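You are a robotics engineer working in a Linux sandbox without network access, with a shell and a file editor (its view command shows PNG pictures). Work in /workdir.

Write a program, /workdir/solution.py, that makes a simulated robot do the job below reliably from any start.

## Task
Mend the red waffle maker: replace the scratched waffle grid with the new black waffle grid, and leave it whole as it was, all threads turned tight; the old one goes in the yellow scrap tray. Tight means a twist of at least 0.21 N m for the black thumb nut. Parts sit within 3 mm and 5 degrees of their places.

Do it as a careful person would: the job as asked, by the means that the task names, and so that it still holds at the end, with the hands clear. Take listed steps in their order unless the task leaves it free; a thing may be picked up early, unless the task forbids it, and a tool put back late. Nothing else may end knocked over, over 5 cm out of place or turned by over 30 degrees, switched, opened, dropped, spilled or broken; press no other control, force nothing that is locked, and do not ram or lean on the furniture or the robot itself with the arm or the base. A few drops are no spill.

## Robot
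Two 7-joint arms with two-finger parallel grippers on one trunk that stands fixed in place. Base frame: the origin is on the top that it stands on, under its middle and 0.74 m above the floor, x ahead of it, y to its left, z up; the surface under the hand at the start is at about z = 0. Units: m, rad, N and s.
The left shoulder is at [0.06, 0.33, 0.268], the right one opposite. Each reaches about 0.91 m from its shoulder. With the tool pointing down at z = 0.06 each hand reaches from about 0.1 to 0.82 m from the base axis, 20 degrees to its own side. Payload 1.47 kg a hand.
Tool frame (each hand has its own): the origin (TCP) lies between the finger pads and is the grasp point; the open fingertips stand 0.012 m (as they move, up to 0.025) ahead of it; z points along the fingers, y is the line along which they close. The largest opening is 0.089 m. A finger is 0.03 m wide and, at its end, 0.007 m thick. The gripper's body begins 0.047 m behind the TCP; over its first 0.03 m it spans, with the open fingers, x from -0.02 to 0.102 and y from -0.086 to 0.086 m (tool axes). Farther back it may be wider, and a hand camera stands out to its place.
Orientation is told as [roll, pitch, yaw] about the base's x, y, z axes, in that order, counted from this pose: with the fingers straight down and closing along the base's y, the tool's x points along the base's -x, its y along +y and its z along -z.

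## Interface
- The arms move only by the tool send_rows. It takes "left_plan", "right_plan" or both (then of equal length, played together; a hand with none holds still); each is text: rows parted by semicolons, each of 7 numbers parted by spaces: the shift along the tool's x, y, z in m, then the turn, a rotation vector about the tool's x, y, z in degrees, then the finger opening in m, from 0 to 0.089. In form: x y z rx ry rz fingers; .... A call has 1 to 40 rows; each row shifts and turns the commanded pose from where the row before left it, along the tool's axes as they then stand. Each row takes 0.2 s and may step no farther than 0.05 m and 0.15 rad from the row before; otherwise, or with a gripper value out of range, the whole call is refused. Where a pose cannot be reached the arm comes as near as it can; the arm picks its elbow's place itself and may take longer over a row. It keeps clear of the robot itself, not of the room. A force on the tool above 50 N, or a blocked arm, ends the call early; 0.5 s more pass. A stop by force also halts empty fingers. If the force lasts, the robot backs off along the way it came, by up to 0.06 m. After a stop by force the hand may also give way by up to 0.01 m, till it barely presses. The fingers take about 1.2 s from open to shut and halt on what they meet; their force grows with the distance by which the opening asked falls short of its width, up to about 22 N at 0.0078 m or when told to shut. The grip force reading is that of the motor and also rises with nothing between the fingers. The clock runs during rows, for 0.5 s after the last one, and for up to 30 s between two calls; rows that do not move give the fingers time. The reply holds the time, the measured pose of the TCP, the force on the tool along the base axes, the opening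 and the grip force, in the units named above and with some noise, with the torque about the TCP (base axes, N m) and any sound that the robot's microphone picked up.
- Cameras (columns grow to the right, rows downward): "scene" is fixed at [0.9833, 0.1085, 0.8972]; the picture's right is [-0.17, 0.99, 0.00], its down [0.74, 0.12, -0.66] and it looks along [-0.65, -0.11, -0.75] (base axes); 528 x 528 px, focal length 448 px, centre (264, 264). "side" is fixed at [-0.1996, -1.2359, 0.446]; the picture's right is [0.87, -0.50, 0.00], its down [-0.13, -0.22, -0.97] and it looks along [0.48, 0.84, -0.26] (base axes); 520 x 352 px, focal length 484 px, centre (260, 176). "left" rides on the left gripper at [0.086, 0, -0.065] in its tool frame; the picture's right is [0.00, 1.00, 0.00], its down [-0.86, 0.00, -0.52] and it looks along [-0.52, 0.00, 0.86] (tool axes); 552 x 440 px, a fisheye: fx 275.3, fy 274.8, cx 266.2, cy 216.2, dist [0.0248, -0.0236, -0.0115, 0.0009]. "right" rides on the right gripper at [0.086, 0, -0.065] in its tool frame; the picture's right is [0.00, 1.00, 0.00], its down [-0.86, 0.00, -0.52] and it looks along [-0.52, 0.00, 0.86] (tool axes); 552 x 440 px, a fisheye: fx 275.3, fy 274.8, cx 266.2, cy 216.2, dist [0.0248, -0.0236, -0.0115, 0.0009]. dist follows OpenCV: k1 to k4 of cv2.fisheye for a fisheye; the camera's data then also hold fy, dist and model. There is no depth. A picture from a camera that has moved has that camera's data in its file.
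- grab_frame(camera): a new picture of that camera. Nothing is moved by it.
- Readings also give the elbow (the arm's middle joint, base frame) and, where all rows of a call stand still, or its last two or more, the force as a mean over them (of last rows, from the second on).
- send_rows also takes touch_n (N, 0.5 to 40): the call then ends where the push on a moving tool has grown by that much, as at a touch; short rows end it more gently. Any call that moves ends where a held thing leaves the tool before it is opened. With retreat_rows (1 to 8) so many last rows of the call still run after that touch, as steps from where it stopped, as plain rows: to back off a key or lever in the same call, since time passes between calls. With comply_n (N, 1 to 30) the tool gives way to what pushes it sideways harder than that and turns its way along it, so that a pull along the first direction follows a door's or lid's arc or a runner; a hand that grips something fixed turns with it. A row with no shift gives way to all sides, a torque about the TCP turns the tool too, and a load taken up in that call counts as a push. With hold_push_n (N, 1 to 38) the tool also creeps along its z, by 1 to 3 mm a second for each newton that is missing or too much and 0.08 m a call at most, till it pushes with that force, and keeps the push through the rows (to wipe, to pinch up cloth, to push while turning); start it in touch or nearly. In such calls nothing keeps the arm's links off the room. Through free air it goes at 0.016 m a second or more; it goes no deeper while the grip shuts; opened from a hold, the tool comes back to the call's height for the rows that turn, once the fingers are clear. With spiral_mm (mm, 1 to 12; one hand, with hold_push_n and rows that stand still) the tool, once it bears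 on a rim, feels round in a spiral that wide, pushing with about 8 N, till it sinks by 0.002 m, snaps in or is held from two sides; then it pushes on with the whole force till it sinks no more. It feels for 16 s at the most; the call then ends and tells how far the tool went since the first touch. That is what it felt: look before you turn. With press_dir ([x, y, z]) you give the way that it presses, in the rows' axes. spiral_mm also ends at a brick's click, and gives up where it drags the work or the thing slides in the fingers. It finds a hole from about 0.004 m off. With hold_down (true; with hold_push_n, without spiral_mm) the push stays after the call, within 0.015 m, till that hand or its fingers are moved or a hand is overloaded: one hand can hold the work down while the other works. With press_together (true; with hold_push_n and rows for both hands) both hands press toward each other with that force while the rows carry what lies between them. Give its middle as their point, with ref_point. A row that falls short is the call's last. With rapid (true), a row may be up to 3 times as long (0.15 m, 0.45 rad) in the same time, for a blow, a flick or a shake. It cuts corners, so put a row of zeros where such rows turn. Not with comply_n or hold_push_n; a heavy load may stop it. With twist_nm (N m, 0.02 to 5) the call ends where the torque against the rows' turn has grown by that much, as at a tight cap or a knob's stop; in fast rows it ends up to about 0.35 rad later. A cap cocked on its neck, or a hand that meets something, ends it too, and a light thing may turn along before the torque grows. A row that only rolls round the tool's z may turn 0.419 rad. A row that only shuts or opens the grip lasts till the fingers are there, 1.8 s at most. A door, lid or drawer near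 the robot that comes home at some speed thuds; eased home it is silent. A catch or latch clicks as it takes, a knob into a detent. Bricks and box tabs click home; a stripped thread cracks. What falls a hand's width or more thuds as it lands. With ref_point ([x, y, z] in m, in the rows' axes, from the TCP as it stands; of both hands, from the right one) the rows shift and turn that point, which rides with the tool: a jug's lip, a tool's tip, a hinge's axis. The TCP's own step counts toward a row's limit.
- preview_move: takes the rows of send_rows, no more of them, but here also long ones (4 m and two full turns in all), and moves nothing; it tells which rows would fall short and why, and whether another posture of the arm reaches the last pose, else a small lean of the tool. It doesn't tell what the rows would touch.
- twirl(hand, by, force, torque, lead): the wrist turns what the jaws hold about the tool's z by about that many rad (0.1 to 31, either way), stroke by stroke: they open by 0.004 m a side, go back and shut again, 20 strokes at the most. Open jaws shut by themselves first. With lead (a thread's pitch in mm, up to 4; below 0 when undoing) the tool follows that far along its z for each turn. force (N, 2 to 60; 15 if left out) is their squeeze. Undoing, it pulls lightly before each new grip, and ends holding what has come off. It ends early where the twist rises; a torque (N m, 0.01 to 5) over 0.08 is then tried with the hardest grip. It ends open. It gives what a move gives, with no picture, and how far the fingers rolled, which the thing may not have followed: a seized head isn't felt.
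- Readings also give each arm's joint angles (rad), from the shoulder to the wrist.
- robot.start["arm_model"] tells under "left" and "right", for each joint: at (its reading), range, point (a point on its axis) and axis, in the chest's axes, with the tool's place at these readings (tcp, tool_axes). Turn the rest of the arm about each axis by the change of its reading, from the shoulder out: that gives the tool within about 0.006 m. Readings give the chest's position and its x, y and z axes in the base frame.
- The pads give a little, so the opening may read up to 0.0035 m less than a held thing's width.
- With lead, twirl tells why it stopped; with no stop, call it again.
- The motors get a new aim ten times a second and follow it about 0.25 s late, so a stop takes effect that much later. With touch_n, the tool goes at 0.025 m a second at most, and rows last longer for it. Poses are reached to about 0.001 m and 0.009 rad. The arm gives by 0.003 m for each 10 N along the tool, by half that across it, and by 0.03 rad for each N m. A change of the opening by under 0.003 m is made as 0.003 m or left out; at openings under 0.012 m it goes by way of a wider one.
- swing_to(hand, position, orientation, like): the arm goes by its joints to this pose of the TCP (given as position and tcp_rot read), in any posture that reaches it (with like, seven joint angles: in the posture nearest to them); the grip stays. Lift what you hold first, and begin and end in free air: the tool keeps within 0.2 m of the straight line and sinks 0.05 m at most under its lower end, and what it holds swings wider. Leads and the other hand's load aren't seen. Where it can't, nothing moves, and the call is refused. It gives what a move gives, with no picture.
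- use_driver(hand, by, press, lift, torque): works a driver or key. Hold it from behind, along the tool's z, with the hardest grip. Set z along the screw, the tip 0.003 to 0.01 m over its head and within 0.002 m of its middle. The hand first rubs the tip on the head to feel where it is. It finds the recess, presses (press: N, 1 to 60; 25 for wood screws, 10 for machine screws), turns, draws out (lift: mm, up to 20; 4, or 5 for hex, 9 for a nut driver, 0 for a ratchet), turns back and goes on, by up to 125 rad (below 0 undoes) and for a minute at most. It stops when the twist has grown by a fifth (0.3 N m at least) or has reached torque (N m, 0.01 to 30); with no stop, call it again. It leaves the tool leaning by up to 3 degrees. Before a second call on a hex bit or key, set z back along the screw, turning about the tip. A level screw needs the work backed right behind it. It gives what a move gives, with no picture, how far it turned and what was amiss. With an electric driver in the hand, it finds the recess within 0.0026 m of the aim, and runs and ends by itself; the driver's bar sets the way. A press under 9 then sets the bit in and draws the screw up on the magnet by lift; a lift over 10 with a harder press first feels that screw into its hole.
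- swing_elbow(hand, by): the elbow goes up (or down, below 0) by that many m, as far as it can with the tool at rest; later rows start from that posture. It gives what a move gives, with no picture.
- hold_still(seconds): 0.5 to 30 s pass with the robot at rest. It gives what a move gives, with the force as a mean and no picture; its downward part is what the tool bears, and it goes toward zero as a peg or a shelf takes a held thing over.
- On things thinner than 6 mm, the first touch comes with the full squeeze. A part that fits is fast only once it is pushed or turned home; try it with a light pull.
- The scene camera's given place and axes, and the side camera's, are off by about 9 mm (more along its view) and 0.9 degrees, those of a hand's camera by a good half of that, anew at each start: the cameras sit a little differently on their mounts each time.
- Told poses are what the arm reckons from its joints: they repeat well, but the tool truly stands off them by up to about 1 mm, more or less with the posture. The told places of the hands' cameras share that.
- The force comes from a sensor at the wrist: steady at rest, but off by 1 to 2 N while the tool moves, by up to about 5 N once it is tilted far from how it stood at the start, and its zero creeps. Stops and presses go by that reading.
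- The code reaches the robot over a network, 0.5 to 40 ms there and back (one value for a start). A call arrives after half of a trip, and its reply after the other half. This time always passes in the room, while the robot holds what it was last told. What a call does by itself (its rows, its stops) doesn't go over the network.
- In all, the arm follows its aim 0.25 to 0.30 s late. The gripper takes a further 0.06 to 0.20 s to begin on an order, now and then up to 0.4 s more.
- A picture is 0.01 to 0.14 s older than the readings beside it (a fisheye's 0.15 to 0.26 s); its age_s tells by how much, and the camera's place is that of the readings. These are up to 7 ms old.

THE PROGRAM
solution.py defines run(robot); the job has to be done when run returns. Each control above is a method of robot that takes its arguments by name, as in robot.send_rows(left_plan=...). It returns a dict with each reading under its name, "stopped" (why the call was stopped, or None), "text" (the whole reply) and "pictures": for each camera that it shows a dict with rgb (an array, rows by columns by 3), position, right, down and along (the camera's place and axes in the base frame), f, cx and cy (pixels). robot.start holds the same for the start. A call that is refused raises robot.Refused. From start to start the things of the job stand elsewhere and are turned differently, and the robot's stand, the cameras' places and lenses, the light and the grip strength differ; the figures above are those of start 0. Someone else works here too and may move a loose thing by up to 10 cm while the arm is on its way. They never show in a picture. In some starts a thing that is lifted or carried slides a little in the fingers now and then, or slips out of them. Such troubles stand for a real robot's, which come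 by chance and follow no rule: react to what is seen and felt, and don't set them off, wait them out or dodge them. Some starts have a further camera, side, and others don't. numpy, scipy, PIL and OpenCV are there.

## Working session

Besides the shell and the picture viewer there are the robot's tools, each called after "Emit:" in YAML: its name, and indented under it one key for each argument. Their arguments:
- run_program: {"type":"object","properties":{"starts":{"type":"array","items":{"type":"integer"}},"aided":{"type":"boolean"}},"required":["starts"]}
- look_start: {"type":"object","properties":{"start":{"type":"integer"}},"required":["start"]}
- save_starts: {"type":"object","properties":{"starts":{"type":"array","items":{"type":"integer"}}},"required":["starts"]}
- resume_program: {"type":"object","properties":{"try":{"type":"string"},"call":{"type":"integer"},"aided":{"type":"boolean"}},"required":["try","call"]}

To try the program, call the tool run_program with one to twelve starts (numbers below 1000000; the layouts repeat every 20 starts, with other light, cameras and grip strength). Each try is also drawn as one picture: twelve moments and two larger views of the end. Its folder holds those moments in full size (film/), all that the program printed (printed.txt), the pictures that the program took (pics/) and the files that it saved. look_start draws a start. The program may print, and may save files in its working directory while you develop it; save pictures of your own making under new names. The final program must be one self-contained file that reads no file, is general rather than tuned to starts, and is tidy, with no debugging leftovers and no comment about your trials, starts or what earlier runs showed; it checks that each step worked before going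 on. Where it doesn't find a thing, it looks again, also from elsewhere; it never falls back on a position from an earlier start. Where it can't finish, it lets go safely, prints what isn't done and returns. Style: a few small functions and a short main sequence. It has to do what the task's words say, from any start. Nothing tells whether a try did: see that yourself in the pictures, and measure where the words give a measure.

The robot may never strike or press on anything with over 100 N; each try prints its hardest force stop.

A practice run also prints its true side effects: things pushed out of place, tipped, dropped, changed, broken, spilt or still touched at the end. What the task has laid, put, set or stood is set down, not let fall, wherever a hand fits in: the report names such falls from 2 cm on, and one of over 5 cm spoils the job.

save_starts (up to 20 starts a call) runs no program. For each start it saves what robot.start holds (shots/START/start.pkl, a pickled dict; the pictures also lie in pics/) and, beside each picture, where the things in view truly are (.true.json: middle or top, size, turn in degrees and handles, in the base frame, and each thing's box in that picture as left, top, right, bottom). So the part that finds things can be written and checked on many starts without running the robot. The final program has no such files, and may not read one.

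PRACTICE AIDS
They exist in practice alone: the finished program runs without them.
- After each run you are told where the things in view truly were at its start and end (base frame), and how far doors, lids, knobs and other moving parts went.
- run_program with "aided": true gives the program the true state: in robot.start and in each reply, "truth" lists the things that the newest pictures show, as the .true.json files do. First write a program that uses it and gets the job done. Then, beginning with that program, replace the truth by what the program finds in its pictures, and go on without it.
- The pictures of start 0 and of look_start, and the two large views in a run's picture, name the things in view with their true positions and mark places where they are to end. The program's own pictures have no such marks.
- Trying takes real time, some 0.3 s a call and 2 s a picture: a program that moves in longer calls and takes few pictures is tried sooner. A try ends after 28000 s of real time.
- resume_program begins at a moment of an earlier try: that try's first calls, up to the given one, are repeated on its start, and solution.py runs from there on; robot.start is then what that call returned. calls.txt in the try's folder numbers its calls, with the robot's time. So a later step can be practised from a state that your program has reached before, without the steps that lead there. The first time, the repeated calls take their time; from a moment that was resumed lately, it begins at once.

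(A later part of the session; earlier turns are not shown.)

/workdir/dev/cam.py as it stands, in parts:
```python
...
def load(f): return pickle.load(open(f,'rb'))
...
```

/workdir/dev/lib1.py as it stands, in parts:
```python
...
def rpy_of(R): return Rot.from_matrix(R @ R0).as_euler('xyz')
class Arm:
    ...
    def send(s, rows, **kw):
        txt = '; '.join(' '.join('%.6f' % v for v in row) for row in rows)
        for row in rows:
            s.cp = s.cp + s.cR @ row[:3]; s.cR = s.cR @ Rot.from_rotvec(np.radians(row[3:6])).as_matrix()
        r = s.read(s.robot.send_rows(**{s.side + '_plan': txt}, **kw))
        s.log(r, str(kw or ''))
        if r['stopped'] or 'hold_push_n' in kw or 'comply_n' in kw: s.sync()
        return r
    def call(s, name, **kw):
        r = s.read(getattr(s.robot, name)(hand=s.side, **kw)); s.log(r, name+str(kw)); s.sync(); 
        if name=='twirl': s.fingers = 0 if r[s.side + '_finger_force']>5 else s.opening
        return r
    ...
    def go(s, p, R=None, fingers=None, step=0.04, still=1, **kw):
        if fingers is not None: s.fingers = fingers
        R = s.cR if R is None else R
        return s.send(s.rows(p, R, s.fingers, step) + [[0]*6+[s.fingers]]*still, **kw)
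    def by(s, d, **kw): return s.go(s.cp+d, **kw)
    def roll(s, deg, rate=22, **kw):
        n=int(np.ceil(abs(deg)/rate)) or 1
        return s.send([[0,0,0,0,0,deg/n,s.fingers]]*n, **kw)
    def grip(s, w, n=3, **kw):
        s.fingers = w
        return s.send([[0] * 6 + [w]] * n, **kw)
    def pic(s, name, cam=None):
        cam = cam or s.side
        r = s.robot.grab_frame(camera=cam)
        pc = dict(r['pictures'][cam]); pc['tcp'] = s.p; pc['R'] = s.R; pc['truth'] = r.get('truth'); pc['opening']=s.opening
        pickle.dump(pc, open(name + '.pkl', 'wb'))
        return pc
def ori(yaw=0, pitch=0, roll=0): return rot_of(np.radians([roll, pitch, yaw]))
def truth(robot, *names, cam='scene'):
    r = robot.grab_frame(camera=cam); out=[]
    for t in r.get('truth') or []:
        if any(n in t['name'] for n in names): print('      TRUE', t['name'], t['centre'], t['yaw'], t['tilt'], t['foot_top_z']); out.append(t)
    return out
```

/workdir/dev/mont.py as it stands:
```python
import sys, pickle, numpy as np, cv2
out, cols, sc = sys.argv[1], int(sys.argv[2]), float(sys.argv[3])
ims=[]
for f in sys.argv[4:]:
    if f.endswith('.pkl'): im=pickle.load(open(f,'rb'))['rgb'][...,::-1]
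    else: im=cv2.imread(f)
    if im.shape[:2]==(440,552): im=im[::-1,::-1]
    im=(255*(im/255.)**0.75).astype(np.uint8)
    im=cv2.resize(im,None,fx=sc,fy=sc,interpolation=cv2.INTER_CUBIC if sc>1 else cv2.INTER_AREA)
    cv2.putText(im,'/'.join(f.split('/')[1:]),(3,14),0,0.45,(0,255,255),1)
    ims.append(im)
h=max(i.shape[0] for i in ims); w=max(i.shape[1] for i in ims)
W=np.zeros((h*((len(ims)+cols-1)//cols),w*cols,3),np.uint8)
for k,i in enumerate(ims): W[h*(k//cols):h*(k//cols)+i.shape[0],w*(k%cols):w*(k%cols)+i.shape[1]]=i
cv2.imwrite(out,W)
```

```bash
cd /workdir; D=$(ls -d runs/*/ | tail -1); echo $D; grep -v '>> .."*topped in row' $D/printed.txt | sed -e 's/ q \[[^]]*\]//' -e 's/the force on the tool changed.*got/TOUCH/' | cut -c1-330 | head -70
```

```text
runs/006_start0/
OFFSET 0 0 0
right t=478.7 [ 0.3651 -0.0006  0.1231] e [ 0.5 -0.6  0.1] [0.23 0.11 0.06] F [ 0.2  0.4 -3.5] T [-0.06  0.02  0.  ] op 0.0216 22.1 None 
right t=482.7 [ 0.365  -0.0005  0.0961] e [ 0.4 -0.5  4.1] [0.23 0.11 0.06] F [ 0.   0.3 -2.6] T [ 0.01 -0.02  0.  ] op 0.0216 22.3 stopped in row 17 (right hand): TOUCH {'touch_n': 4}
   >> ["stopped in row 17 (right hand): TOUCH"]
      TRUE scratched waffle grid [0.365, 0.0, 0.071] -90.0 0 [0.062, 0.08]
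right t=485.1 [ 0.3654 -0.0006  0.1248] e [ 0.4 -0.1 -0.2] [0.23 0.11 0.06] F [-0.2  0.4 -3.5] T [-0.05 -0.04  0.  ] op 0.0216 21.6 None 
      TRUE scratched waffle grid [0.366, 0.0, 0.1] -90.0 0 [0.091, 0.109]
OFFSET 1 0 0
right t=486.3 [0.3659 0.0001 0.1228] e [ 0.3  0.1 -0.2] [-0.29  0.    0.11] F [-0.1  0.4 -3.4] T [-0.06 -0.02  0.  ] op 0.0216 22.1 None 
right t=490.1 [0.3656 0.0002 0.0958] e [0.  0.2 3.8] [-0.23  0.11  0.11] F [-0.1  0.2 -1.8] T [-0.09  0.03 -0.04] op 0.0216 22.2 stopped in row 16 (right hand): TOUCH {'touch_n': 4}
   >> ["stopped in row 16 (right hand): TOUCH"]
      TRUE scratched waffle grid [0.366, 0.0, 0.071] -90.0 0 [0.062, 0.08]
right t=492.6 [ 0.366  -0.0002  0.1246] e [ 0.4 -0.4 -0.4] [-0.29  0.11  0.11] F [-0.1  0.2 -3.5] T [-0.02 -0.03  0.01] op 0.0216 22.0 None 
      TRUE scratched waffle grid [0.366, 0.0, 0.1] -90.0 0 [0.09, 0.109]
OFFSET 0 1.5 0
right t=493.8 [0.3643 0.0013 0.1227] e [-0.3 -0.2 -0.3] [0.23 0.17 0.06] F [ 0.1  0.  -3.7] T [0. 0. 0.] op 0.0216 22.2 None 
right t=495.3 [0.3645 0.001  0.1174] e [-0.1 -0.5 25.4] [0.11 0.17 0.06] F [-0.1 -0.1 -3.1] T [-0.13  0.02 -0.03] op 0.0216 22.3 stopped in row 5 (right hand): TOUCH {'touch_n': 4}
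   >> ["stopped in row 5 (right hand): TOUCH"]
      TRUE scratched waffle grid [0.365, 0.001, 0.092] -90.0 0 [0.083, 0.101]
right t=505.0 [ 0.3656 -0.0009  0.0955] e [  1.1  -1.9 -21.9] [0.4 0.4 0.4] F [ 1.2  2.  -1.8] T [-0.02  0.    0.03] op 0.022 21.8 stopped in row 3 (right hand): it sank and bears again, or is held from two sides; the commanded pose is now the measured one {'hold_push_n': 8, 'spiral_mm': 4}
   >> ['the right tool went since the first touch: [0.0009, -0.0021, -0.0007]', 'stopped in row 3 (right hand): it sank and bears again, or is held from two sides; the commanded pose is now the measured one']
      TRUE scratched waffle grid [0.366, -0.001, 0.071] -90.0 0 [0.062, 0.08]
right t=507.4 [ 0.3663 -0.0017  0.1249] e [ 0.7 -0.8 -0.1] [0.29 0.34 0.4 ] F [ 0.2  0.1 -3.4] T [-0.01  0.03  0.  ] op 0.022 21.8 None 
      TRUE scratched waffle grid [0.366, -0.002, 0.1] -90.0 1 [0.089, 0.111]
OFFSET 2 0 0
right t=508.6 [ 0.367  -0.0002  0.1228] e [ 0.4 -0.2 -0.2] [-0.23 -0.17 -0.11] F [ 0.2  0.2 -3.6] T [-0.03  0.01  0.  ] op 0.022 21.5 None 
right t=510.3 [ 0.3673 -0.0003  0.1174] e [ 0.7 -0.3 25.4] [-0.11 -0.06 -0.23] F [ 0.3 -0.1 -2.8] T [ 0.05  0.02 -0.01] op 0.0216 22.1 stopped in row 5 (right hand): TOUCH {'touch_n': 4}
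   >> ["stopped in row 5 (right hand): TOUCH"]
      TRUE scratched waffle grid [0.367, 0.0, 0.093] -90.0 1 [0.082, 0.104]
right t=520.0 [ 0.3642 -0.0009  0.0969] e [ -3.1  -0.6 -20.5] [-0.06  0.29  0.69] F [-0.1 -0.2 -1.3] T [0.01 0.   0.07] op 0.0216 21.6 stopped in row 3 (right hand): it sank and bears again, or is held from two sides; the commanded pose is now the measured one {'hold_push_n': 8, 'spiral_mm': 4}
   >> ['the right tool went since the first touch: [-0.0032, -0.0003, -0.0136]', 'stopped in row 3 (right hand): it sank and bears again, or is held from two sides; the commanded pose is now the measured one']
      TRUE scratched waffle grid [0.364, -0.001, 0.071] -90.0 0 [0.062, 0.08]
right t=522.5 [ 0.3646 -0.0003  0.1251] e [0.4 0.6 0.1] [0.   0.29 0.63] F [ 0.4  0.5 -3.9] T [-0.07  0.05  0.  ] op 0.0216 22.1 None 
      TRUE scratched waffle grid [0.365, 0.0, 0.099] -90.0 0 [0.089, 0.108]
OFFSET 0 0 1
right t=523.7 [0.3653 0.0008 0.123 ] e [0.7 0.8 0. ] [-0.    0.29  1.09] F [ 0.   0.3 -3.8] T [-0.05 -0.01  0.  ] op 0.0216 22.0 None 
right t=527.4 [0.365  0.0004 0.0973] e [0.4 0.4 5.3] [-0.    0.29  1.09] F [-0.2  0.3 -2.5] T [ 0.08 -0.03  0.01] op 0.0216 22.0 stopped in row 16 (right hand): TOUCH {'touch_n': 4}
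   >> ["stopped in row 16 (right hand): TOUCH"]
      TRUE scratched waffle grid [0.365, 0.0, 0.071] -90.0 0 [0.062, 0.08]
right t=529.6 [0.3654 0.0008 0.1255] e [0.4 0.4 0.5] [-0.    0.29  1.09] F [-0.1  0.  -3.5] T [ 0.   -0.02  0.  ] op 0.0216 21.8 None 
      TRUE scratched waffle grid [0.365, 0.001, 0.099] -90.0 0 [0.09, 0.108]
right t=530.6 [0.3643 0.0002 0.1398] e [-0.3  0.2 -0.2] [ 0.   -0.17  0.11] F [ 0.   0.5 -3.6] T [-0.07  0.    0.  ] op 0.0216 22.0 None 
right t=534.8 [ 0.2809 -0.3155  0.1395] e [-1.1  0.5 -0.5] [  0.17   0.   -15.18] F [ 0.2  0.3 -3.8] T [-0.05  0.02  0.  ] op 0.0216 22.1 None 
right t=536.2 [ 0.2817 -0.3157  0.0546] e [-0.3  0.3 -0.4] [  0.17  -0.11 -15.01] F [ 0.1  0.3 -3.6] T [-0.05  0.01  0.01] op 0.0216 21.7 None 
right t=538.2 [ 0.282  -0.3157  0.0394] e [0.  0.3 9.4] [  0.29  -0.23 -15.01] F [ 0.1  0.2 -2.3] T [-0.18  0.05  0.01] op 0.0216 21.5 stopped in row 7 (right hand): TOUCH {'touch_n': 5}
   >> ["stopped in row 7 (right hand): TOUCH"]
      TRUE scratched waffle grid [0.282, -0.316, 0.013] -106.0 0 [0.004, 0.022]
right t=539.6 [ 0.2819 -0.3157  0.0393] e [-0.1  0.  -0.1] [  0.17  -0.23 -15.01] F [0.1 0.4 0.6] T [-0.05  0.    0.01] op 0.0274 0.0 None 
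right t=541.2 [ 0.2817 -0.3147  0.1992] e [-0.3  1.  -0.2] [  0.29  -0.23 -15.01] F [-0.1  0.5  0.6] T [-0.08 -0.02  0.  ] op 0.0274 0.0 None 
right t=543.4 [ 0.2817 -0.3147  0.1992] e [-0.3  1.  -0.2] [  0.17  -0.23 -15.01] F [0.  0.3 0.6] T [-0.05  0.    0.  ] op 0.0889 0.0 None 
right t=546.0 [0.3645 0.0005 0.199 ] e [-0.1  0.5 -1. ] [0.   0.11 0.11] F [-0.4  0.   0.7] T [ 0.   -0.06  0.  ] op 0.0889 0.1 None 
right t=547.1 [ 0.3857 -0.0005  0.1389] e [ 1.1 -0.5 -1.1] [0.   0.11 0.  ] F [-0.1  0.2  0.6] T [-0.03 -0.02  0.01] op 0.0889 0.1 None 
right t=548.5 [ 0.3643 -0.1098  0.1239] e [-0.3  0.2 -1.1] [-0.11 -0.11  0.  ] F [-0.2  0.3  0.2] T [-0.04 -0.04  0.  ] op 0.0889 0.0 None 
right t=550.1 [ 0.3646 -0.1098  0.1039] e [-0.4  0.2 -1.1] [ -0.23 -24.98   0.11] F [-0.3  0.1  0.3] T [-0.01 -0.04  0.  ] op 0.0889 0.1 None 
right t=551.8 [ 0.3645 -0.1097  0.1994] e [-0.5  0.3 -0.6] [0.11 0.11 0.  ] F [-0.1  0.3  0.6] T [-0.04 -0.03  0.01] op 0.0889 0.0 None 
right t=554.1 [ 0.3293 -0.3998  0.3001] e [-0.7  0.2  0.1] [0.11 0.11 0.  ] F [0.  0.1 0.5] T [-0.01  0.    0.  ] op 0.0889 0.1 None 
left t=557.7 [0.3802 0.38   0.0596] e [-0.8  0.  -0.4] [ 0.11 -0.29 99.92] F [-0.4 -0.7 -0.4] T [ 0.11 -0.07  0.01] op 0.0266 0.2 None 
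left t=560.5 [0.3807 0.3797 0.0327] e [-0.3 -0.3 12.7] [ 0.11 -0.17 99.81] F [ 0.1 -0.9  0.3] T [ 0.12 -0.01  0.01] op 0.0266 0.1 stopped in row 12 (left hand): TOUCH {'touch_n': 3}
   >> ["stopped in row 12 (left hand): TOUCH"]
left t=561.5 [0.3805 0.3801 0.0336] e [-0.2  0.4 -0.6] [ 0.11 -0.17 99.81] F [-0.2 -0.6 -0.3] T [ 0.1  -0.05  0.01] op 0.0266 0.0 None 
left t=563.6 [0.3808 0.3797 0.0343] e [0.1 0.  0.1] [ 0.11  0.29 99.81] F [-0.1 -0.8  1.7] T [ 0.06  0.07 -0.05] op 0.0216 22.5 None 
left t=566.6 [0.38   0.3803 0.144 ] e [-0.7  0.6 -0.2] [ 0.11  0.29 99.81] F [-0.2 -0.5 -4.8] T [ 0.07 -0.05  0.  ] op 0.0216 22.1 None 
      TRUE black waffle grid [0.38, 0.381, 0.119] -170.0 0 [0.109, 0.128]
left t=571.5 [0.3655 0.0001 0.1463] e [0.9 0.1 1.3] [-0.4  -0.23  0.29] F [-0.4 -0.6 -4.4] T [ 0.09 -0.06  0.01] op 0.0216 22.0 None 
      TRUE black waffle grid [0.366, 0.0, 0.121] 91.0 1 [0.11, 0.132]
left t=573.5 [0.3657 0.0002 0.1244] e [1.1 0.2 1.4] [-0.29 -0.17  0.4 ] F [-0.2 -0.3 -4.5] T [ 0.05 -0.04  0.01] op 0.0216 21.9 None 
left t=575.5 [0.3653 0.0003 0.115 ] e [ 0.7  0.3 23. ] [-0.29 -0.17  0.4 ] F [-0.4 -0.4 -4.6] T [ 0.07 -0.07  0.01] op 0.0216 21.9 stopped in row 7 (left hand): TOUCH {'touch_n': 4}
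   >> ["stopped in row 7 (left hand): TOUCH"]
      TRUE black waffle grid [0.366, 0.0, 0.09] 90.0 2 [0.076, 0.104]
```

```bash
cd /workdir; D=runs/006_start0; C=runs/005_start0; python3 dev/mont.py tmp/a.png 3 1.15 $D/b0.pkl $D/b2.pkl $D/b3.pkl $C/r3.pkl $C/r6.pkl $D/t1.pkl $D/n1.pkl $D/n3.pkl $D/i0_0_0.pkl
```

```text
(no output)
```

View /workdir/tmp/a.png

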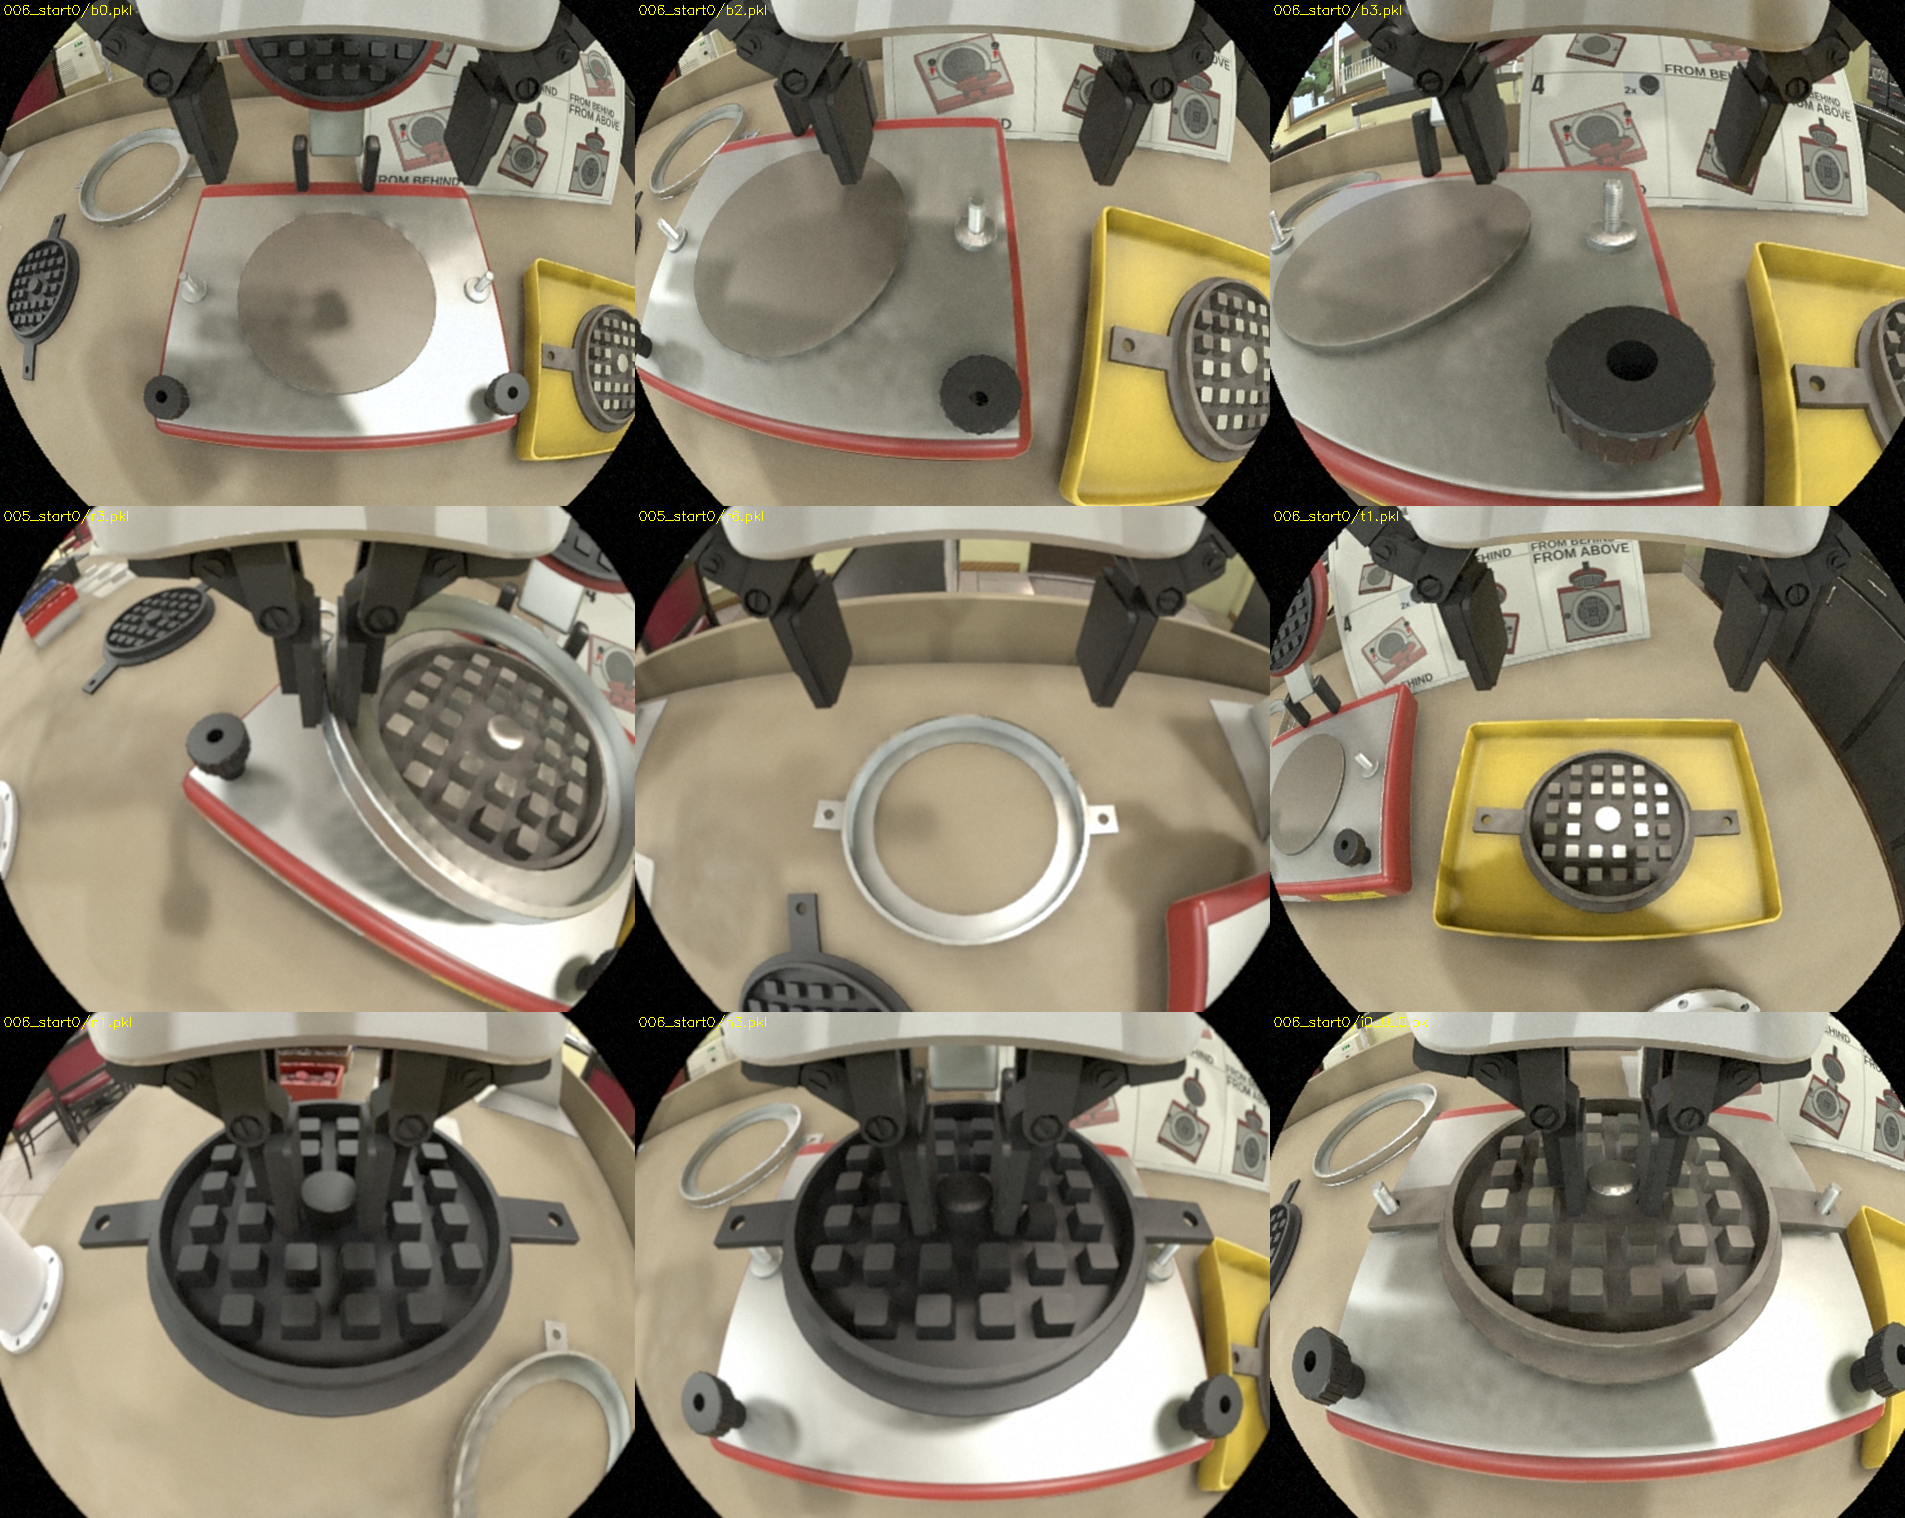

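```bash
cd /workdir; tail -1 runs/006_start0/calls.txt; cat > dev/e6.py <<'E'
def run(robot):
    L, R = Arm(robot, 'left'), Arm(robot, 'right')
    c=np.array([0.365,0,0])
    A=L
    A.grip(0,3,hold_push_n=8,spiral_mm=4); truth(robot,'black waffle')
    A.grip(0.027); truth(robot,'black waffle'); A.by([0,0,0.12]); A.grip(0.089); A.pic('v0')
    A.go([0.40,0.279,0.2],ori(89),0.014)
    g=np.array([0.565-0.0905,0.279+0.0016,0])
    A.go(g+[0,0,0.05]); A.go(g+[0,0,0.02], step=0.003, touch_n=3); A.by([0,0,0.0008]); A.grip(0,5); A.pic('r0')
    A.by([0,0,0.03], step=0.005); truth(robot,'ring'); A.pic('r1')
    A.by([0,0,0.1], step=0.02); truth(robot,'ring'); A.pic('r2')
    g=c+[-0.0905,0,0]
    A.go([0.3,0.25,0.158], step=0.02)
    A.go(g+[0,0,0.15],ori(90), step=0.02); truth(robot,'ring'); A.pic('r3')
    R1=Rot.from_euler('y',-2,degrees=True).as_matrix()@ori(90)
    A.go(g+[0,0,0.125],R1, step=0.02); truth(robot,'ring'); A.pic('r4')
    for k in range(2):
        A.go(g+[0,0,0.09], step=0.002, touch_n=4); truth(robot,'ring'); A.pic('r5')
        if A.p[2]>0.1:
            A.grip(0,3,hold_push_n=5,spiral_mm=4); truth(robot,'ring')
        if k==0:
            g=A.cp*[1,1,0]
            for i in range(4): A.by([0,0,0.006], step=0.002, still=2); truth(robot,'ring')
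    A.grip(0.014); truth(robot,'ring'); A.by([0,0,0.06])
    A.go(c+[0,0,0.2],ori(0),0.089); A.pic('v1')
    for A,sg,off in ((L,1,0.0),(R,-1,0.0015)):
        A.go([0.28,sg*0.1095,0.15],ori(0),0.05); A.go([0.28,sg*0.1095,0.098]); A.grip(0,5)
        A.by([0,0,0.045]); A.go([0.365+off,sg*0.11,0.14]); A.go([0.365+off,sg*0.11,0.13]); truth(robot,'nut')
        A.go([0.365+off,sg*0.11,0.11], step=0.002, touch_n=3); truth(robot,'nut'); A.pic('k0'+A.side)
        A.grip(0,3,hold_push_n=5,spiral_mm=3); truth(robot,'nut')
        for i in range(5):
            r=A.call('twirl', by=31, force=20, lead=1.25, torque=0.28); truth(robot,'nut')
            if r['stopped']: break
        A.by([0,0,0.06])
        yaw=np.degrees(rpy_of(A.cR)[2])
        A.roll(yaw%360 if A.q[6]>-1.5 else yaw)
        A.go([0.33, sg*0.4, 0.3], ori(0))
E
cat dev/lib1.py dev/e6.py > solution.py
cat > dev/pr.sh <<'E'
D=${1:-$(ls -d runs/*/ | tail -1)}; echo $D; grep -v '>> .\{1,2\}stopped in row' $D/printed.txt | sed -e 's/the force on the tool changed.*got/TOUCH/' | cut -c1-330
E
```

```text
183 575.6 s grab_frame
```

Emit:
resume_program:
  try: "006_start0"
  call: 183
  aided: true

```text
start 0: the program ran to its end; ended at 1028 s after 89 calls; force stops 0; side effects: none; picture: runs/007_start0/film.png
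truly, at the start (base frame, m): black waffle grid middle [0.381, 0.38, 0.009], turned -170.0 degrees; batter drip ring middle [0.365, 0.0, 0.077], turned -90.0 degrees; black thumb nut middle [0.365, 0.11, 0.085], turned -90.0 degrees; black thumb nut middle [0.365, -0.11, 0.085], turned -90.0 degrees; scratched waffle grid middle [0.365, 0.0, 0.071], turned -90.0 degrees; scrap top [0.282, -0.316, 0.004], turned -105.0 degrees; red waffle maker lid middle [0.52, 0.0, 0.206], turned to 112.0 degrees (shut 0.0, open 112.0); waffle maker leaflet middle [0.617, -0.237, 0.133], turned -88.0 degrees; red waffle maker middle [0.37, 0.0, 0.055], turned -90.0 degrees; yellow scrap tray middle [0.282, -0.316, 0.015], turned -105.0 degrees
truly, at the end (base frame, m): black waffle grid middle [0.365, 0.0, 0.071], turned 90.0 degrees; batter drip ring middle [0.364, 0.0, 0.076], turned -90.0 degrees; black thumb nut middle [0.365, 0.11, 0.085], turned 69.0 degrees; black thumb nut middle [0.365, -0.11, 0.085], turned -133.0 degrees; scratched waffle grid middle [0.282, -0.316, 0.013], turned -106.0 degrees; scrap top [0.282, -0.316, 0.004], turned -105.0 degrees; yellow scrap tray middle [0.282, -0.316, 0.015], turned -105.0 degrees; strawberry pan middle [0.295, 0.631, 0.03], turned -90.0 degrees; topping lid middle [0.44, 0.631, 0.013], turned -90.0 degrees; waffle maker leaflet middle [0.617, -0.237, 0.133], turned -88.0 degrees
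truly, parts that move: red waffle maker lid turns from 0 (shut) to 112 (open) degrees: 112 at the start, 112 to 112 on the way, 112 at the end
-2.38] stopped in row 3 (right hand): it sank and bears again, or is held from two sides; the commanded pose is now the measured one {'hold_push_n': 5, 'spiral_mm': 3}
   >> ['the right tool went since the first touch: [-0.0008, 0.0001, -0.0001]', 'stopped in row 3 (right hand): it sank and bears again, or is held from two sides; the commanded pose is now the measured one']
      TRUE black thumb nut [0.365, 0.11, 0.085] 69.0 0 [0.071, 0.099]
      TRUE black thumb nut [0.365, -0.11, 0.093] -94.0 1 [0.078, 0.107]
right t=904.9 [ 0.3644 -0.11    0.1146] e [-0.5 -0.3 -4.6] [-0.8  -0.4  59.07] F [-0.5  0.2  0.9] T [-0.03 -0.07  0.01] op 0.0421 0.1 q [ 0.22 -0.15  0.41  2.56  0.08  0.72  2.68] None twirl{'by': 31, 'force': 20, 'lead': 1.25, 'torque': 0.28}
   >> ['fingers rolled: 20.944', 'strokes: 7']
      TRUE black thumb nut [0.365, 0.11, 0.085] 69.0 0 [0.071, 0.099]
      TRUE black thumb nut [0.365, -0.11, 0.088] 144.0 0 [0.074, 0.102]
right t=966.3 [ 0.3645 -0.1097  0.1116] e [ 0.1  0.3 -3. ] [-0.92 -0.11 58.21] F [-0.1 -0.1  0.5] T [ 0.03 -0.01  0.01] op 0.0418 0.0 q [ 0.13 -0.14  0.5   2.55  0.09  0.71  2.69] None twirl{'by': 31, 'force': 20, 'lead': 1.25, 'torque': 0.28}
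   >> ['fingers rolled: 15.708', 'strokes: 6']
      TRUE black thumb nut [0.365, 0.11, 0.085] 69.0 0 [0.071, 0.099]
      TRUE black thumb nut [0.365, -0.11, 0.085] -40.0 0 [0.071, 0.099]
right t=1022.0 [ 0.3644 -0.1102  0.1104] e [-0.1 -0.5 -1.2] [   0.4     0.69 -148.05] F [-0.2  0.1  0.7] T [-0.02 -0.02  0.01] op 0.0418 0.0 q [ 0.14 -0.15  0.49  2.56  0.1   0.7   0.  ] the twist at the wrist rose to the torque asked for twirl{'by': 31, 'force': 20, 'lead': 1.25, 'torque': 0.28}
   >> ['fingers rolled: 6.301', 'strokes: 7', 'stopped: the twist at the wrist rose to the torque asked for']
      TRUE black thumb nut [0.365, 0.11, 0.085] 69.0 0 [0.071, 0.099]
      TRUE black thumb nut [0.365, -0.11, 0.085] -133.0 0 [0.071, 0.099]
right t=1023.2 [ 0.3641 -0.1104  0.1702] e [-0.3 -0.2 -0.2] [   0.29    0.8  -148.22] F [0.  0.3 0.6] T [-0.04 -0.01  0.  ] op 0.0418 0.2 q [ 0.16 -0.28  0.46  2.48  0.15  0.91 -0.04] None 
right t=1025.8 [ 0.3642 -0.1096  0.1693] e [-0.2  0.6 -1.1] [-0.11 -0.92 -0.4 ] F [-0.1  0.4  0.5] T [-0.04 -0.02  0.01] op 0.0418 0.1 q [-0.79 -0.94  1.22  2.41  0.9   1.3   3.06] None 
right t=1028.2 [ 0.3286 -0.3997  0.2997] e [-1.4  0.3 -0.3] [ 0.    0.   -0.11] F [-0.1  0.1  0.7] T [-0.01 -0.02  0.  ] op 0.0418 0.1 q [-0.96 -0.82  0.48  2.42  0.35  1.49  2.5 ] None
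```

```bash
cd /workdir; sh dev/pr.sh | sed -e 's/ q \[[^]]*\]//' | head -100
```

```text
runs/007_start0/
left t=581.5 [0.3638 0.0016 0.0973] e [ -1.8   1.1 -18. ] [-0.57 -0.52  1.6 ] F [-0.3  0.1 -2.5] T [ 0.04 -0.04  0.02] op 0.0216 21.5 stopped in row 3 (left hand): it sank and bears again, or is held from two sides; the commanded pose is now the measured one {'hold_push_n': 8, 'spira
   >> ['the left tool went since the first touch: [-0.0029, 0.0008, -0.0139]', 'stopped in row 3 (left hand): it sank and bears again, or is held from two sides; the commanded pose is now the measured one']
      TRUE black waffle grid [0.364, 0.001, 0.071] 90.0 0 [0.062, 0.08]
left t=582.9 [0.3638 0.001  0.0972] e [ 0.  -0.6 -0.1] [-0.57 -0.52  1.6 ] F [-0.5 -0.7 -0.4] T [ 0.11 -0.1   0.01] op 0.0274 0.3 None 
      TRUE black waffle grid [0.365, 0.0, 0.071] 90.0 0 [0.062, 0.08]
left t=584.3 [0.3645 0.0017 0.2173] e [0.7 0.1 0. ] [-0.57 -0.52  1.6 ] F [-0.4 -0.5 -0.6] T [ 0.08 -0.07  0.  ] op 0.0274 0.0 None 
left t=586.5 [0.3633 0.0012 0.2174] e [-0.5 -0.4  0.1] [-0.57 -0.52  1.6 ] F [-0.5 -0.5 -0.6] T [ 0.07 -0.08  0.02] op 0.0889 0.1 None 
left t=589.7 [0.4004 0.2786 0.1998] e [ 0.4 -0.4 -0.2] [ 0.11  0.11 89.09] F [-0.4 -0.7 -0.6] T [ 0.1  -0.07  0.01] op 0.0137 0.0 None 
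left t=591.5 [0.475  0.2794 0.0495] e [ 0.5 -1.2 -0.5] [ 0.11  0.   88.98] F [-0.6 -0.7 -0.4] T [ 0.1  -0.11  0.01] op 0.0137 0.2 None 
left t=593.8 [0.475  0.2797 0.0281] e [ 0.5 -0.9  8.1] [ 0.11  0.   88.98] F [-0.6 -0.7  0.8] T [ 0.12 -0.03  0.01] op 0.0137 0.1 stopped in row 9 (left hand): TOUCH {'touch_n': 3}
left t=594.8 [0.475  0.2797 0.0292] e [0.  0.  0.3] [ 0.11  0.   88.98] F [-0.3 -0.7 -0.3] T [ 0.1  -0.05  0.01] op 0.0137 0.0 None 
left t=596.8 [0.475  0.2798 0.0291] e [0.  0.1 0.2] [ 0.    0.   89.09] F [ 0.  -0.2 -0.2] T [ 0.13 -0.05  0.04] op 0.005 21.2 None 
left t=598.8 [0.4746 0.2805 0.0586] e [-0.4  0.8 -0.3] [ 0.11  0.   88.98] F [-0.5 -0.5 -2. ] T [0.08 0.08 0.01] op 0.005 21.3 None 
      TRUE batter drip ring [0.564, 0.279, 0.036] -92.0 1 [0.025, 0.047]
left t=600.6 [0.4745 0.2796 0.1589] e [-0.5 -0.1  0. ] [ 0.11  0.   88.98] F [-0.4 -1.  -2.3] T [0.17 0.09 0.01] op 0.005 21.7 None 
      TRUE batter drip ring [0.564, 0.278, 0.136] -92.0 2 [0.125, 0.147]
left t=603.2 [0.2997 0.2509 0.1578] e [-0.3  0.9 -0.2] [ 0.11  0.   88.98] F [-0.3 -0.8 -1.9] T [0.12 0.11 0.01] op 0.005 21.6 None 
left t=606.7 [0.2736 0.0012 0.1504] e [-0.9  1.2  0.4] [-0.34  0.   90.18] F [-0.4 -0.8 -2.3] T [0.11 0.09 0.01] op 0.005 21.3 None 
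      TRUE batter drip ring [0.363, 0.001, 0.128] -91.0 1 [0.117, 0.138]
left t=608.0 [0.2742 0.001  0.1253] e [-0.3  1.   0.3] [-2.01  0.11 90.13] F [-0.4 -0.6 -1.9] T [0.1  0.08 0.01] op 0.005 21.2 None 
      TRUE batter drip ring [0.364, 0.001, 0.105] -91.0 0 [0.096, 0.114]
left t=611.6 [0.2744 0.0004 0.1009] e [-0.1  0.4 10.9] [-2.29  0.23 90.18] F [-0.6  0.2  0.1] T [ 0.05 -0.12  0.08] op 0.005 21.7 stopped in row 15 (left hand): TOUCH {'touch_n': 4}
      TRUE batter drip ring [0.364, 0.001, 0.085] -91.0 5 [0.064, 0.106]
left t=622.7 [ 0.274  -0.0018  0.0962] e [-0.4 -2.2 -4.7] [-3.5  -0.92 90.93] F [ 1.  -0.4 -2.1] T [0.09 0.04 0.07] op 0.005 21.1 stopped in row 3 (left hand): it sank and bears again, or is held from two sides; the commanded pose is now the measured one {'hold_push_n': 5, 'spiral_mm
   >> ['the left tool went since the first touch: [-0.0004, -0.0024, -0.0043]', 'stopped in row 3 (left hand): it sank and bears again, or is held from two sides; the commanded pose is now the measured one']
      TRUE batter drip ring [0.364, 0.0, 0.08] -90.0 2 [0.067, 0.093]
left t=624.5 [ 0.2738 -0.0025  0.1018] e [-0.2 -0.7 -0.4] [-3.38 -0.92 90.93] F [ 0.7 -0.3 -2.3] T [0.08 0.07 0.08] op 0.005 21.0 None 
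      TRUE batter drip ring [0.364, -0.001, 0.084] -90.0 2 [0.072, 0.096]
left t=626.3 [ 0.2738 -0.0026  0.1082] e [-0.2 -0.8  0. ] [-3.38 -0.92 90.93] F [ 0.  -0.6 -2.2] T [0.09 0.04 0.07] op 0.005 21.7 None 
      TRUE batter drip ring [0.364, -0.001, 0.091] -90.0 2 [0.079, 0.102]
left t=628.1 [ 0.2735 -0.003   0.1144] e [-0.5 -1.2  0.2] [-3.38 -0.92 90.81] F [-0.6 -0.5 -2.3] T [0.08 0.05 0.02] op 0.005 21.3 None 
      TRUE batter drip ring [0.364, -0.002, 0.097] -90.0 2 [0.085, 0.108]
left t=629.9 [ 0.274  -0.0031  0.1202] e [ 0.  -1.3 -0. ] [-3.38 -0.92 90.81] F [-0.3 -0.8 -2.2] T [0.12 0.1  0.01] op 0.005 20.6 None 
      TRUE batter drip ring [0.364, -0.002, 0.103] -90.0 2 [0.091, 0.114]
left t=633.4 [ 0.2739 -0.0025  0.0965] e [-0.1 -0.7  6.5] [-3.5  -0.8  90.93] F [ 0.4 -1.  -1.8] T [0.1  0.04 0.09] op 0.005 21.1 stopped in row 15 (left hand): TOUCH {'touch_n': 4}
      TRUE batter drip ring [0.364, -0.001, 0.079] -90.0 2 [0.067, 0.092]
left t=635.0 [ 0.2739 -0.0024  0.0962] e [ 0.   0.1 -0.3] [-3.5  -0.8  90.93] F [-0.4 -0.6 -0.2] T [ 0.11 -0.07  0.02] op 0.014 0.1 None 
      TRUE batter drip ring [0.364, -0.001, 0.077] -90.0 0 [0.068, 0.085]
left t=636.2 [ 0.2745 -0.0021  0.1565] e [0.6 0.4 0. ] [-3.5  -0.8  90.93] F [-0.7 -0.7 -0.5] T [ 0.11 -0.11  0.01] op 0.014 0.1 None 
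left t=639.6 [ 0.3657 -0.0003  0.1993] e [ 0.7 -0.3 -0.7] [ 0.17  0.   -0.17] F [-0.5 -0.6 -0.2] T [ 0.1  -0.09  0.02] op 0.0889 0.0 None 
left t=641.2 [0.2805 0.1091 0.1496] e [ 0.5 -0.4 -0.4] [ 0.17 -0.11 -0.17] F [-0.3 -0.6 -0.8] T [ 0.11 -0.05  0.01] op 0.05 0.0 None 
left t=642.3 [0.2805 0.1095 0.0974] e [ 0.5  0.  -0.6] [ 0.    0.11 -0.11] F [-0.8 -0.7 -0.5] T [ 0.12 -0.13  0.01] op 0.05 0.1 None 
left t=644.5 [0.2805 0.1095 0.0975] e [ 0.5  0.  -0.5] [-0.11  0.11 -0.11] F [-0.6 -0.8 -0.1] T [ 0.12 -0.09  0.02] op 0.0281 21.5 None 
left t=645.7 [0.2807 0.1096 0.1424] e [ 0.7  0.1 -0.6] [-0.11  0.11 -0.11] F [-0.3 -0.6 -0.4] T [ 0.1  -0.06  0.01] op 0.0281 21.5 None 
left t=647.0 [0.3663 0.1102 0.1394] e [ 1.3  0.2 -0.6] [-0.11  0.   -0.11] F [-0.7 -0.7 -0.2] T [ 0.1  -0.12  0.02] op 0.0281 21.8 None 
left t=648.0 [0.3652 0.1095 0.1294] e [ 0.2 -0.5 -0.6] [-0.11  0.11 -0.11] F [-0.4 -0.7 -0.2] T [ 0.12 -0.06  0.01] op 0.0281 21.4 None 
      TRUE black thumb nut [0.364, 0.109, 0.103] 87.0 0 [0.089, 0.117]
      TRUE black thumb nut [0.28, -0.11, 0.071] -93.0 0 [0.057, 0.085]
left t=649.7 [0.366  0.1098 0.1224] e [ 1.  -0.2 12.4] [ 0.    0.11 -0.11] F [-0.5 -0.5  0.2] T [ 0.13 -0.1   0.01] op 0.0281 22.0 stopped in row 6 (left hand): TOUCH {'touch_n': 3}
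      TRUE black thumb nut [0.365, 0.109, 0.096] 87.0 0 [0.082, 0.11]
      TRUE black thumb nut [0.28, -0.11, 0.071] -93.0 0 [0.057, 0.085]
left t=655.3 [0.3653 0.1105 0.1189] e [-0.7  0.7 -3.5] [ 0.11 -0.23  0.  ] F [-0.1 -1.1  0.1] T [ 0.16 -0.07  0.02] op 0.0281 21.6 stopped in row 3 (left hand): it sank and bears again, or is held from two sides; the commanded pose is now the measured one {'hold_push_n': 5, 'spiral_m
   >> ['the left tool went since the first touch: [-0.0006, 0.0009, -0.0036]', 'stopped in row 3 (left hand): it sank and bears again, or is held from two sides; the commanded pose is now the measured one']
      TRUE black thumb nut [0.365, 0.11, 0.092] 87.0 0 [0.078, 0.106]
      TRUE black thumb nut [0.28, -0.11, 0.071] -93.0 0 [0.057, 0.085]
left t=716.8 [0.3657 0.1107 0.1144] e [ 0.4  0.2 -4.5] [ -0.29  -0.52 -60.62] F [-0.4 -0.5 -0.4] T [ 0.09 -0.08  0.01] op 0.0421 0.1 None twirl{'by': 31, 'force': 20, 'lead': 1.25, 'torque': 0.28}
   >> ['fingers rolled: 16.755', 'strokes: 6']
      TRUE black thumb nut [0.365, 0.11, 0.089] -154.0 0 [0.075, 0.103]
      TRUE black thumb nut [0.28, -0.11, 0.071] -93.0 0 [0.057, 0.085]
left t=778.2 [0.3651 0.1112 0.1108] e [-0.6  0.5 -3.6] [ -0.69  -0.23 -60.68] F [-0.2 -0.3 -0.2] T [ 0.05 -0.04  0.02] op 0.0418 0.0 None twirl{'by': 31, 'force': 20, 'lead': 1.25, 'torque': 0.28}
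   >> ['fingers rolled: 15.708', 'strokes: 6']
      TRUE black thumb nut [0.365, 0.11, 0.086] 25.0 0 [0.072, 0.1]
      TRUE black thumb nut [0.28, -0.11, 0.071] -93.0 0 [0.057, 0.085]
left t=814.6 [0.3644 0.1103 0.1097] e [-0.7 -0.9 -1.1] [-0.57 -0.06 24.81] F [-0.3 -0.6 -0.2] T [ 0.09 -0.06  0.02] op 0.0425 0.0 the twist at the wrist rose to the torque asked for twirl{'by': 31, 'force': 20, 'lead': 1.25, 'torque': 0.28}
   >> ['fingers rolled: 5.515', 'strokes: 4', 'stopped: the twist at the wrist rose to the torque asked for']
      TRUE black thumb nut [0.365, 0.11, 0.085] 69.0 0 [0.071, 0.099]
      TRUE black thumb nut [0.28, -0.11, 0.071] -93.0 0 [0.057, 0.085]
left t=815.8 [0.3644 0.111  0.1697] e [ 0.   0.7 -0. ] [-0.69  0.   24.81] F [-0.3 -0.4 -0.5] T [ 0.07 -0.06  0.02] op 0.0425 0.1 None 
left t=816.8 [0.3647 0.1096 0.1696] e [ 0.3 -0.7 -0.1] [-0.69 -0.29 -0.29] F [-0.3 -1.  -0.4] T [ 0.13 -0.06  0.02] op 0.0425 0.0 None 
left t=819.1 [0.3289 0.4004 0.2997] e [-1.1  0.4 -0.3] [0.   0.11 0.  ] F [ 0.1 -0.8 -0.4] T [0.11 0.   0.01] op 0.0425 0.1 None 
right t=821.7 [ 0.2795 -0.1096  0.1496] e [-0.5 -0.1 -0.4] [0.   0.11 0.  ] F [-0.2  0.3  0.6] T [-0.04 -0.03  0.01] op 0.05 0.1 None 
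right t=822.9 [ 0.2804 -0.1097  0.0979] e [ 0.4 -0.2 -0.1] [0.   0.11 0.  ] F [-0.7  0.1  0.6] T [-0.02 -0.1   0.01] op 0.05 0.0 None 
right t=825.0 [ 0.2803 -0.1097  0.0979] e [ 0.3 -0.2 -0.1] [0.   0.11 0.  ] F [-0.4  0.1  0.7] T [-0.02 -0.05  0.01] op 0.0281 22.0 None 
right t=826.2 [ 0.2802 -0.1097  0.1435] e [ 0.2 -0.2  0.5] [0.   0.11 0.  ] F [-0.1  0.2  0.6] T [-0.02 -0.02  0.01] op 0.0281 21.6 None 
right t=827.5 [ 0.3671 -0.1104  0.1404] e [ 0.6 -0.4  0.4] [0.   0.11 0.  ] F [-0.1  0.2  0.6] T [-0.04 -0.02  0.01] op 0.0281 22.2 None 
right t=828.5 [ 0.3665 -0.11    0.1302] e [0.  0.  0.2] [0.   0.11 0.  ] F [-0.2  0.   0.5] T [ 0.   -0.03  0.01] op 0.0281 21.8 None 
      TRUE black thumb nut [0.365, 0.11, 0.085] 69.0 0 [0.071, 0.099]
      TRUE black thumb nut [0.366, -0.11, 0.103] -93.0 0 [0.089, 0.117]
right t=830.3 [ 0.3661 -0.11    0.1227] e [-0.4  0.  12.7] [0.   0.11 0.  ] F [0.1 0.1 0.5] T [-0.01  0.01  0.01] op 0.0281 21.9 stopped in row 6 (right hand): TOUCH {'touch_n': 3}
      TRUE black thumb nut [0.365, 0.11, 0.085] 69.0 0 [0.071, 0.099]
      TRUE black thumb nut [0.366, -0.11, 0.096] -93.0 0 [0.082, 0.11]
right t=839.0 [ 0.3649 -0.1097  0.1192] e [-1.2  0.3 -3.5] [ 0.29 -0.4  -0.52] F [-0.3  0.2  0.9] T [-0.04 -0.04  0.01] op 0.0281 22.2 stopped in row 3 (right hand): it sank and bears again, or is held from two sides; the commanded pose is now the measured one {'hold_push_n': 5, 'spi
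   >> ['the right tool went since the first touch: [-0.0008, 0.0001, -0.0001]', 'stopped in row 3 (right hand): it sank and bears again, or is held from two sides; the commanded pose is now the measured one']
      TRUE black thumb nut [0.365, 0.11, 0.085] 69.0 0 [0.071, 0.099]
      TRUE black thumb nut [0.365, -0.11, 0.093] -94.0 1 [0.078, 0.107]
right t=904.9 [ 0.3644 -0.11    0.1146] e [-0.5 -0.3 -4.6] [-0.8  -0.4  59.07] F [-0.5  0.2  0.9] T [-0.03 -0.07  0.01] op 0.0421 0.1 None twirl{'by': 31, 'force': 20, 'lead': 1.25, 'torque': 0.28}
   >> ['fingers rolled: 20.944', 'strokes: 7']
      TRUE black thumb nut [0.365, 0.11, 0.085] 69.0 0 [0.071, 0.099]
      TRUE black thumb nut [0.365, -0.11, 0.088] 144.0 0 [0.074, 0.102]
right t=966.3 [ 0.3645 -0.1097  0.1116] e [ 0.1  0.3 -3. ] [-0.92 -0.11 58.21] F [-0.1 -0.1  0.5] T [ 0.03 -0.01  0.01] op 0.0418 0.0 None twirl{'by': 31, 'force': 20, 'lead': 1.25, 'torque': 0.28}
   >> ['fingers rolled: 15.708', 'strokes: 6']
      TRUE black thumb nut [0.365, 0.11, 0.085] 69.0 0 [0.071, 0.099]
      TRUE black thumb nut [0.365, -0.11, 0.085] -40.0 0 [0.071, 0.099]
right t=1022.0 [ 0.3644 -0.1102  0.1104] e [-0.1 -0.5 -1.2] [   0.4     0.69 -148.05] F [-0.2  0.1  0.7] T [-0.02 -0.02  0.01] op 0.0418 0.0 the twist at the wrist rose to the torque asked for twirl{'by': 31, 'force': 20, 'lead': 1.25, 'torque': 0.28}
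   >> ['fingers rolled: 6.301', 'strokes: 7', 'stopped: the twist at the wrist rose to the torque asked for']
      TRUE black thumb nut [0.365, 0.11, 0.085] 69.0 0 [0.071, 0.099]
      TRUE black thumb nut [0.365, -0.11, 0.085] -133.0 0 [0.071, 0.099]
right t=1023.2 [ 0.3641 -0.1104  0.1702] e [-0.3 -0.2 -0.2] [   0.29    0.8  -148.22] F [0.  0.3 0.6] T [-0.04 -0.01  0.  ] op 0.0418 0.2 None 
right t=1025.8 [ 0.3642 -0.1096  0.1693] e [-0.2  0.6 -1.1] [-0.11 -0.92 -0.4 ] F [-0.1  0.4  0.5] T [-0.04 -0.02  0.01] op 0.0418 0.1 None 
```

```bash
cd /workdir; python3 dev/mont.py tmp/a.png 5 0.72 $(for i in $(seq 0 19); do if [ $((i%2)) = 0 ]; then echo shots/$i/pics/000_left.png; else echo shots/$i/pics/000_right.png; fi; done); python3 -c "
import json
for s in range(20):
    print(s,[[json.load(open(f'shots/{s}/pics/000_{c}.json'))[k] for k in ('f','fy','cx','cy','dist')] for c in ('left','right')])
" | head -8
grep -n twirl runs/007_start0/calls.txt | tail -7
cat > dev/e7.py <<'E'
def run(robot):
    A = Arm(robot, 'right')
    A.grip(0,5)
    for i in range(22):
        r=A.send([[0,0,0,0,0,1.5 if i<6 else 6,0]]+[[0]*7]*2)
        if i%4==1: truth(robot,'nut',cam='right')
    A.grip(0.042)
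E
cat dev/lib1.py dev/e7.py > solution.py
```

```text
0 [[275.3, 274.8, 266.2, 216.2, [0.0248, -0.0236, -0.0115, 0.0009]], [275.3, 274.8, 266.2, 216.2, [0.0248, -0.0236, -0.0115, 0.0009]]]
1 [[275.3, 274.8, 266.2, 216.2, [0.0248, -0.0236, -0.0115, 0.0009]], [275.3, 274.8, 266.2, 216.2, [0.0248, -0.0236, -0.0115, 0.0009]]]
2 [[275.3, 274.8, 266.2, 216.2, [0.0248, -0.0236, -0.0115, 0.0009]], [275.3, 274.8, 266.2, 216.2, [0.0248, -0.0236, -0.0115, 0.0009]]]
3 [[275.3, 274.8, 266.2, 216.2, [0.0248, -0.0236, -0.0115, 0.0009]], [275.3, 274.8, 266.2, 216.2, [0.0248, -0.0236, -0.0115, 0.0009]]]
4 [[275.3, 274.8, 266.2, 216.2, [0.0248, -0.0236, -0.0115, 0.0009]], [275.3, 274.8, 266.2, 216.2, [0.0248, -0.0236, -0.0115, 0.0009]]]
5 [[275.3, 274.8, 266.2, 216.2, [0.0248, -0.0236, -0.0115, 0.0009]], [275.3, 274.8, 266.2, 216.2, [0.0248, -0.0236, -0.0115, 0.0009]]]
6 [[275.3, 274.8, 266.2, 216.2, [0.0248, -0.0236, -0.0115, 0.0009]], [275.3, 274.8, 266.2, 216.2, [0.0248, -0.0236, -0.0115, 0.0009]]]
7 [[275.3, 274.8, 266.2, 216.2, [0.0248, -0.0236, -0.0115, 0.0009]], [275.3, 274.8, 266.2, 216.2, [0.0248, -0.0236, -0.0115, 0.0009]]]
39:39 389.4 s twirl
243:243 716.8 s twirl
245:245 778.2 s twirl
247:247 814.6 s twirl
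264:264 904.9 s twirl
266:266 966.3 s twirl
268:268 1022.0 s twirl
```

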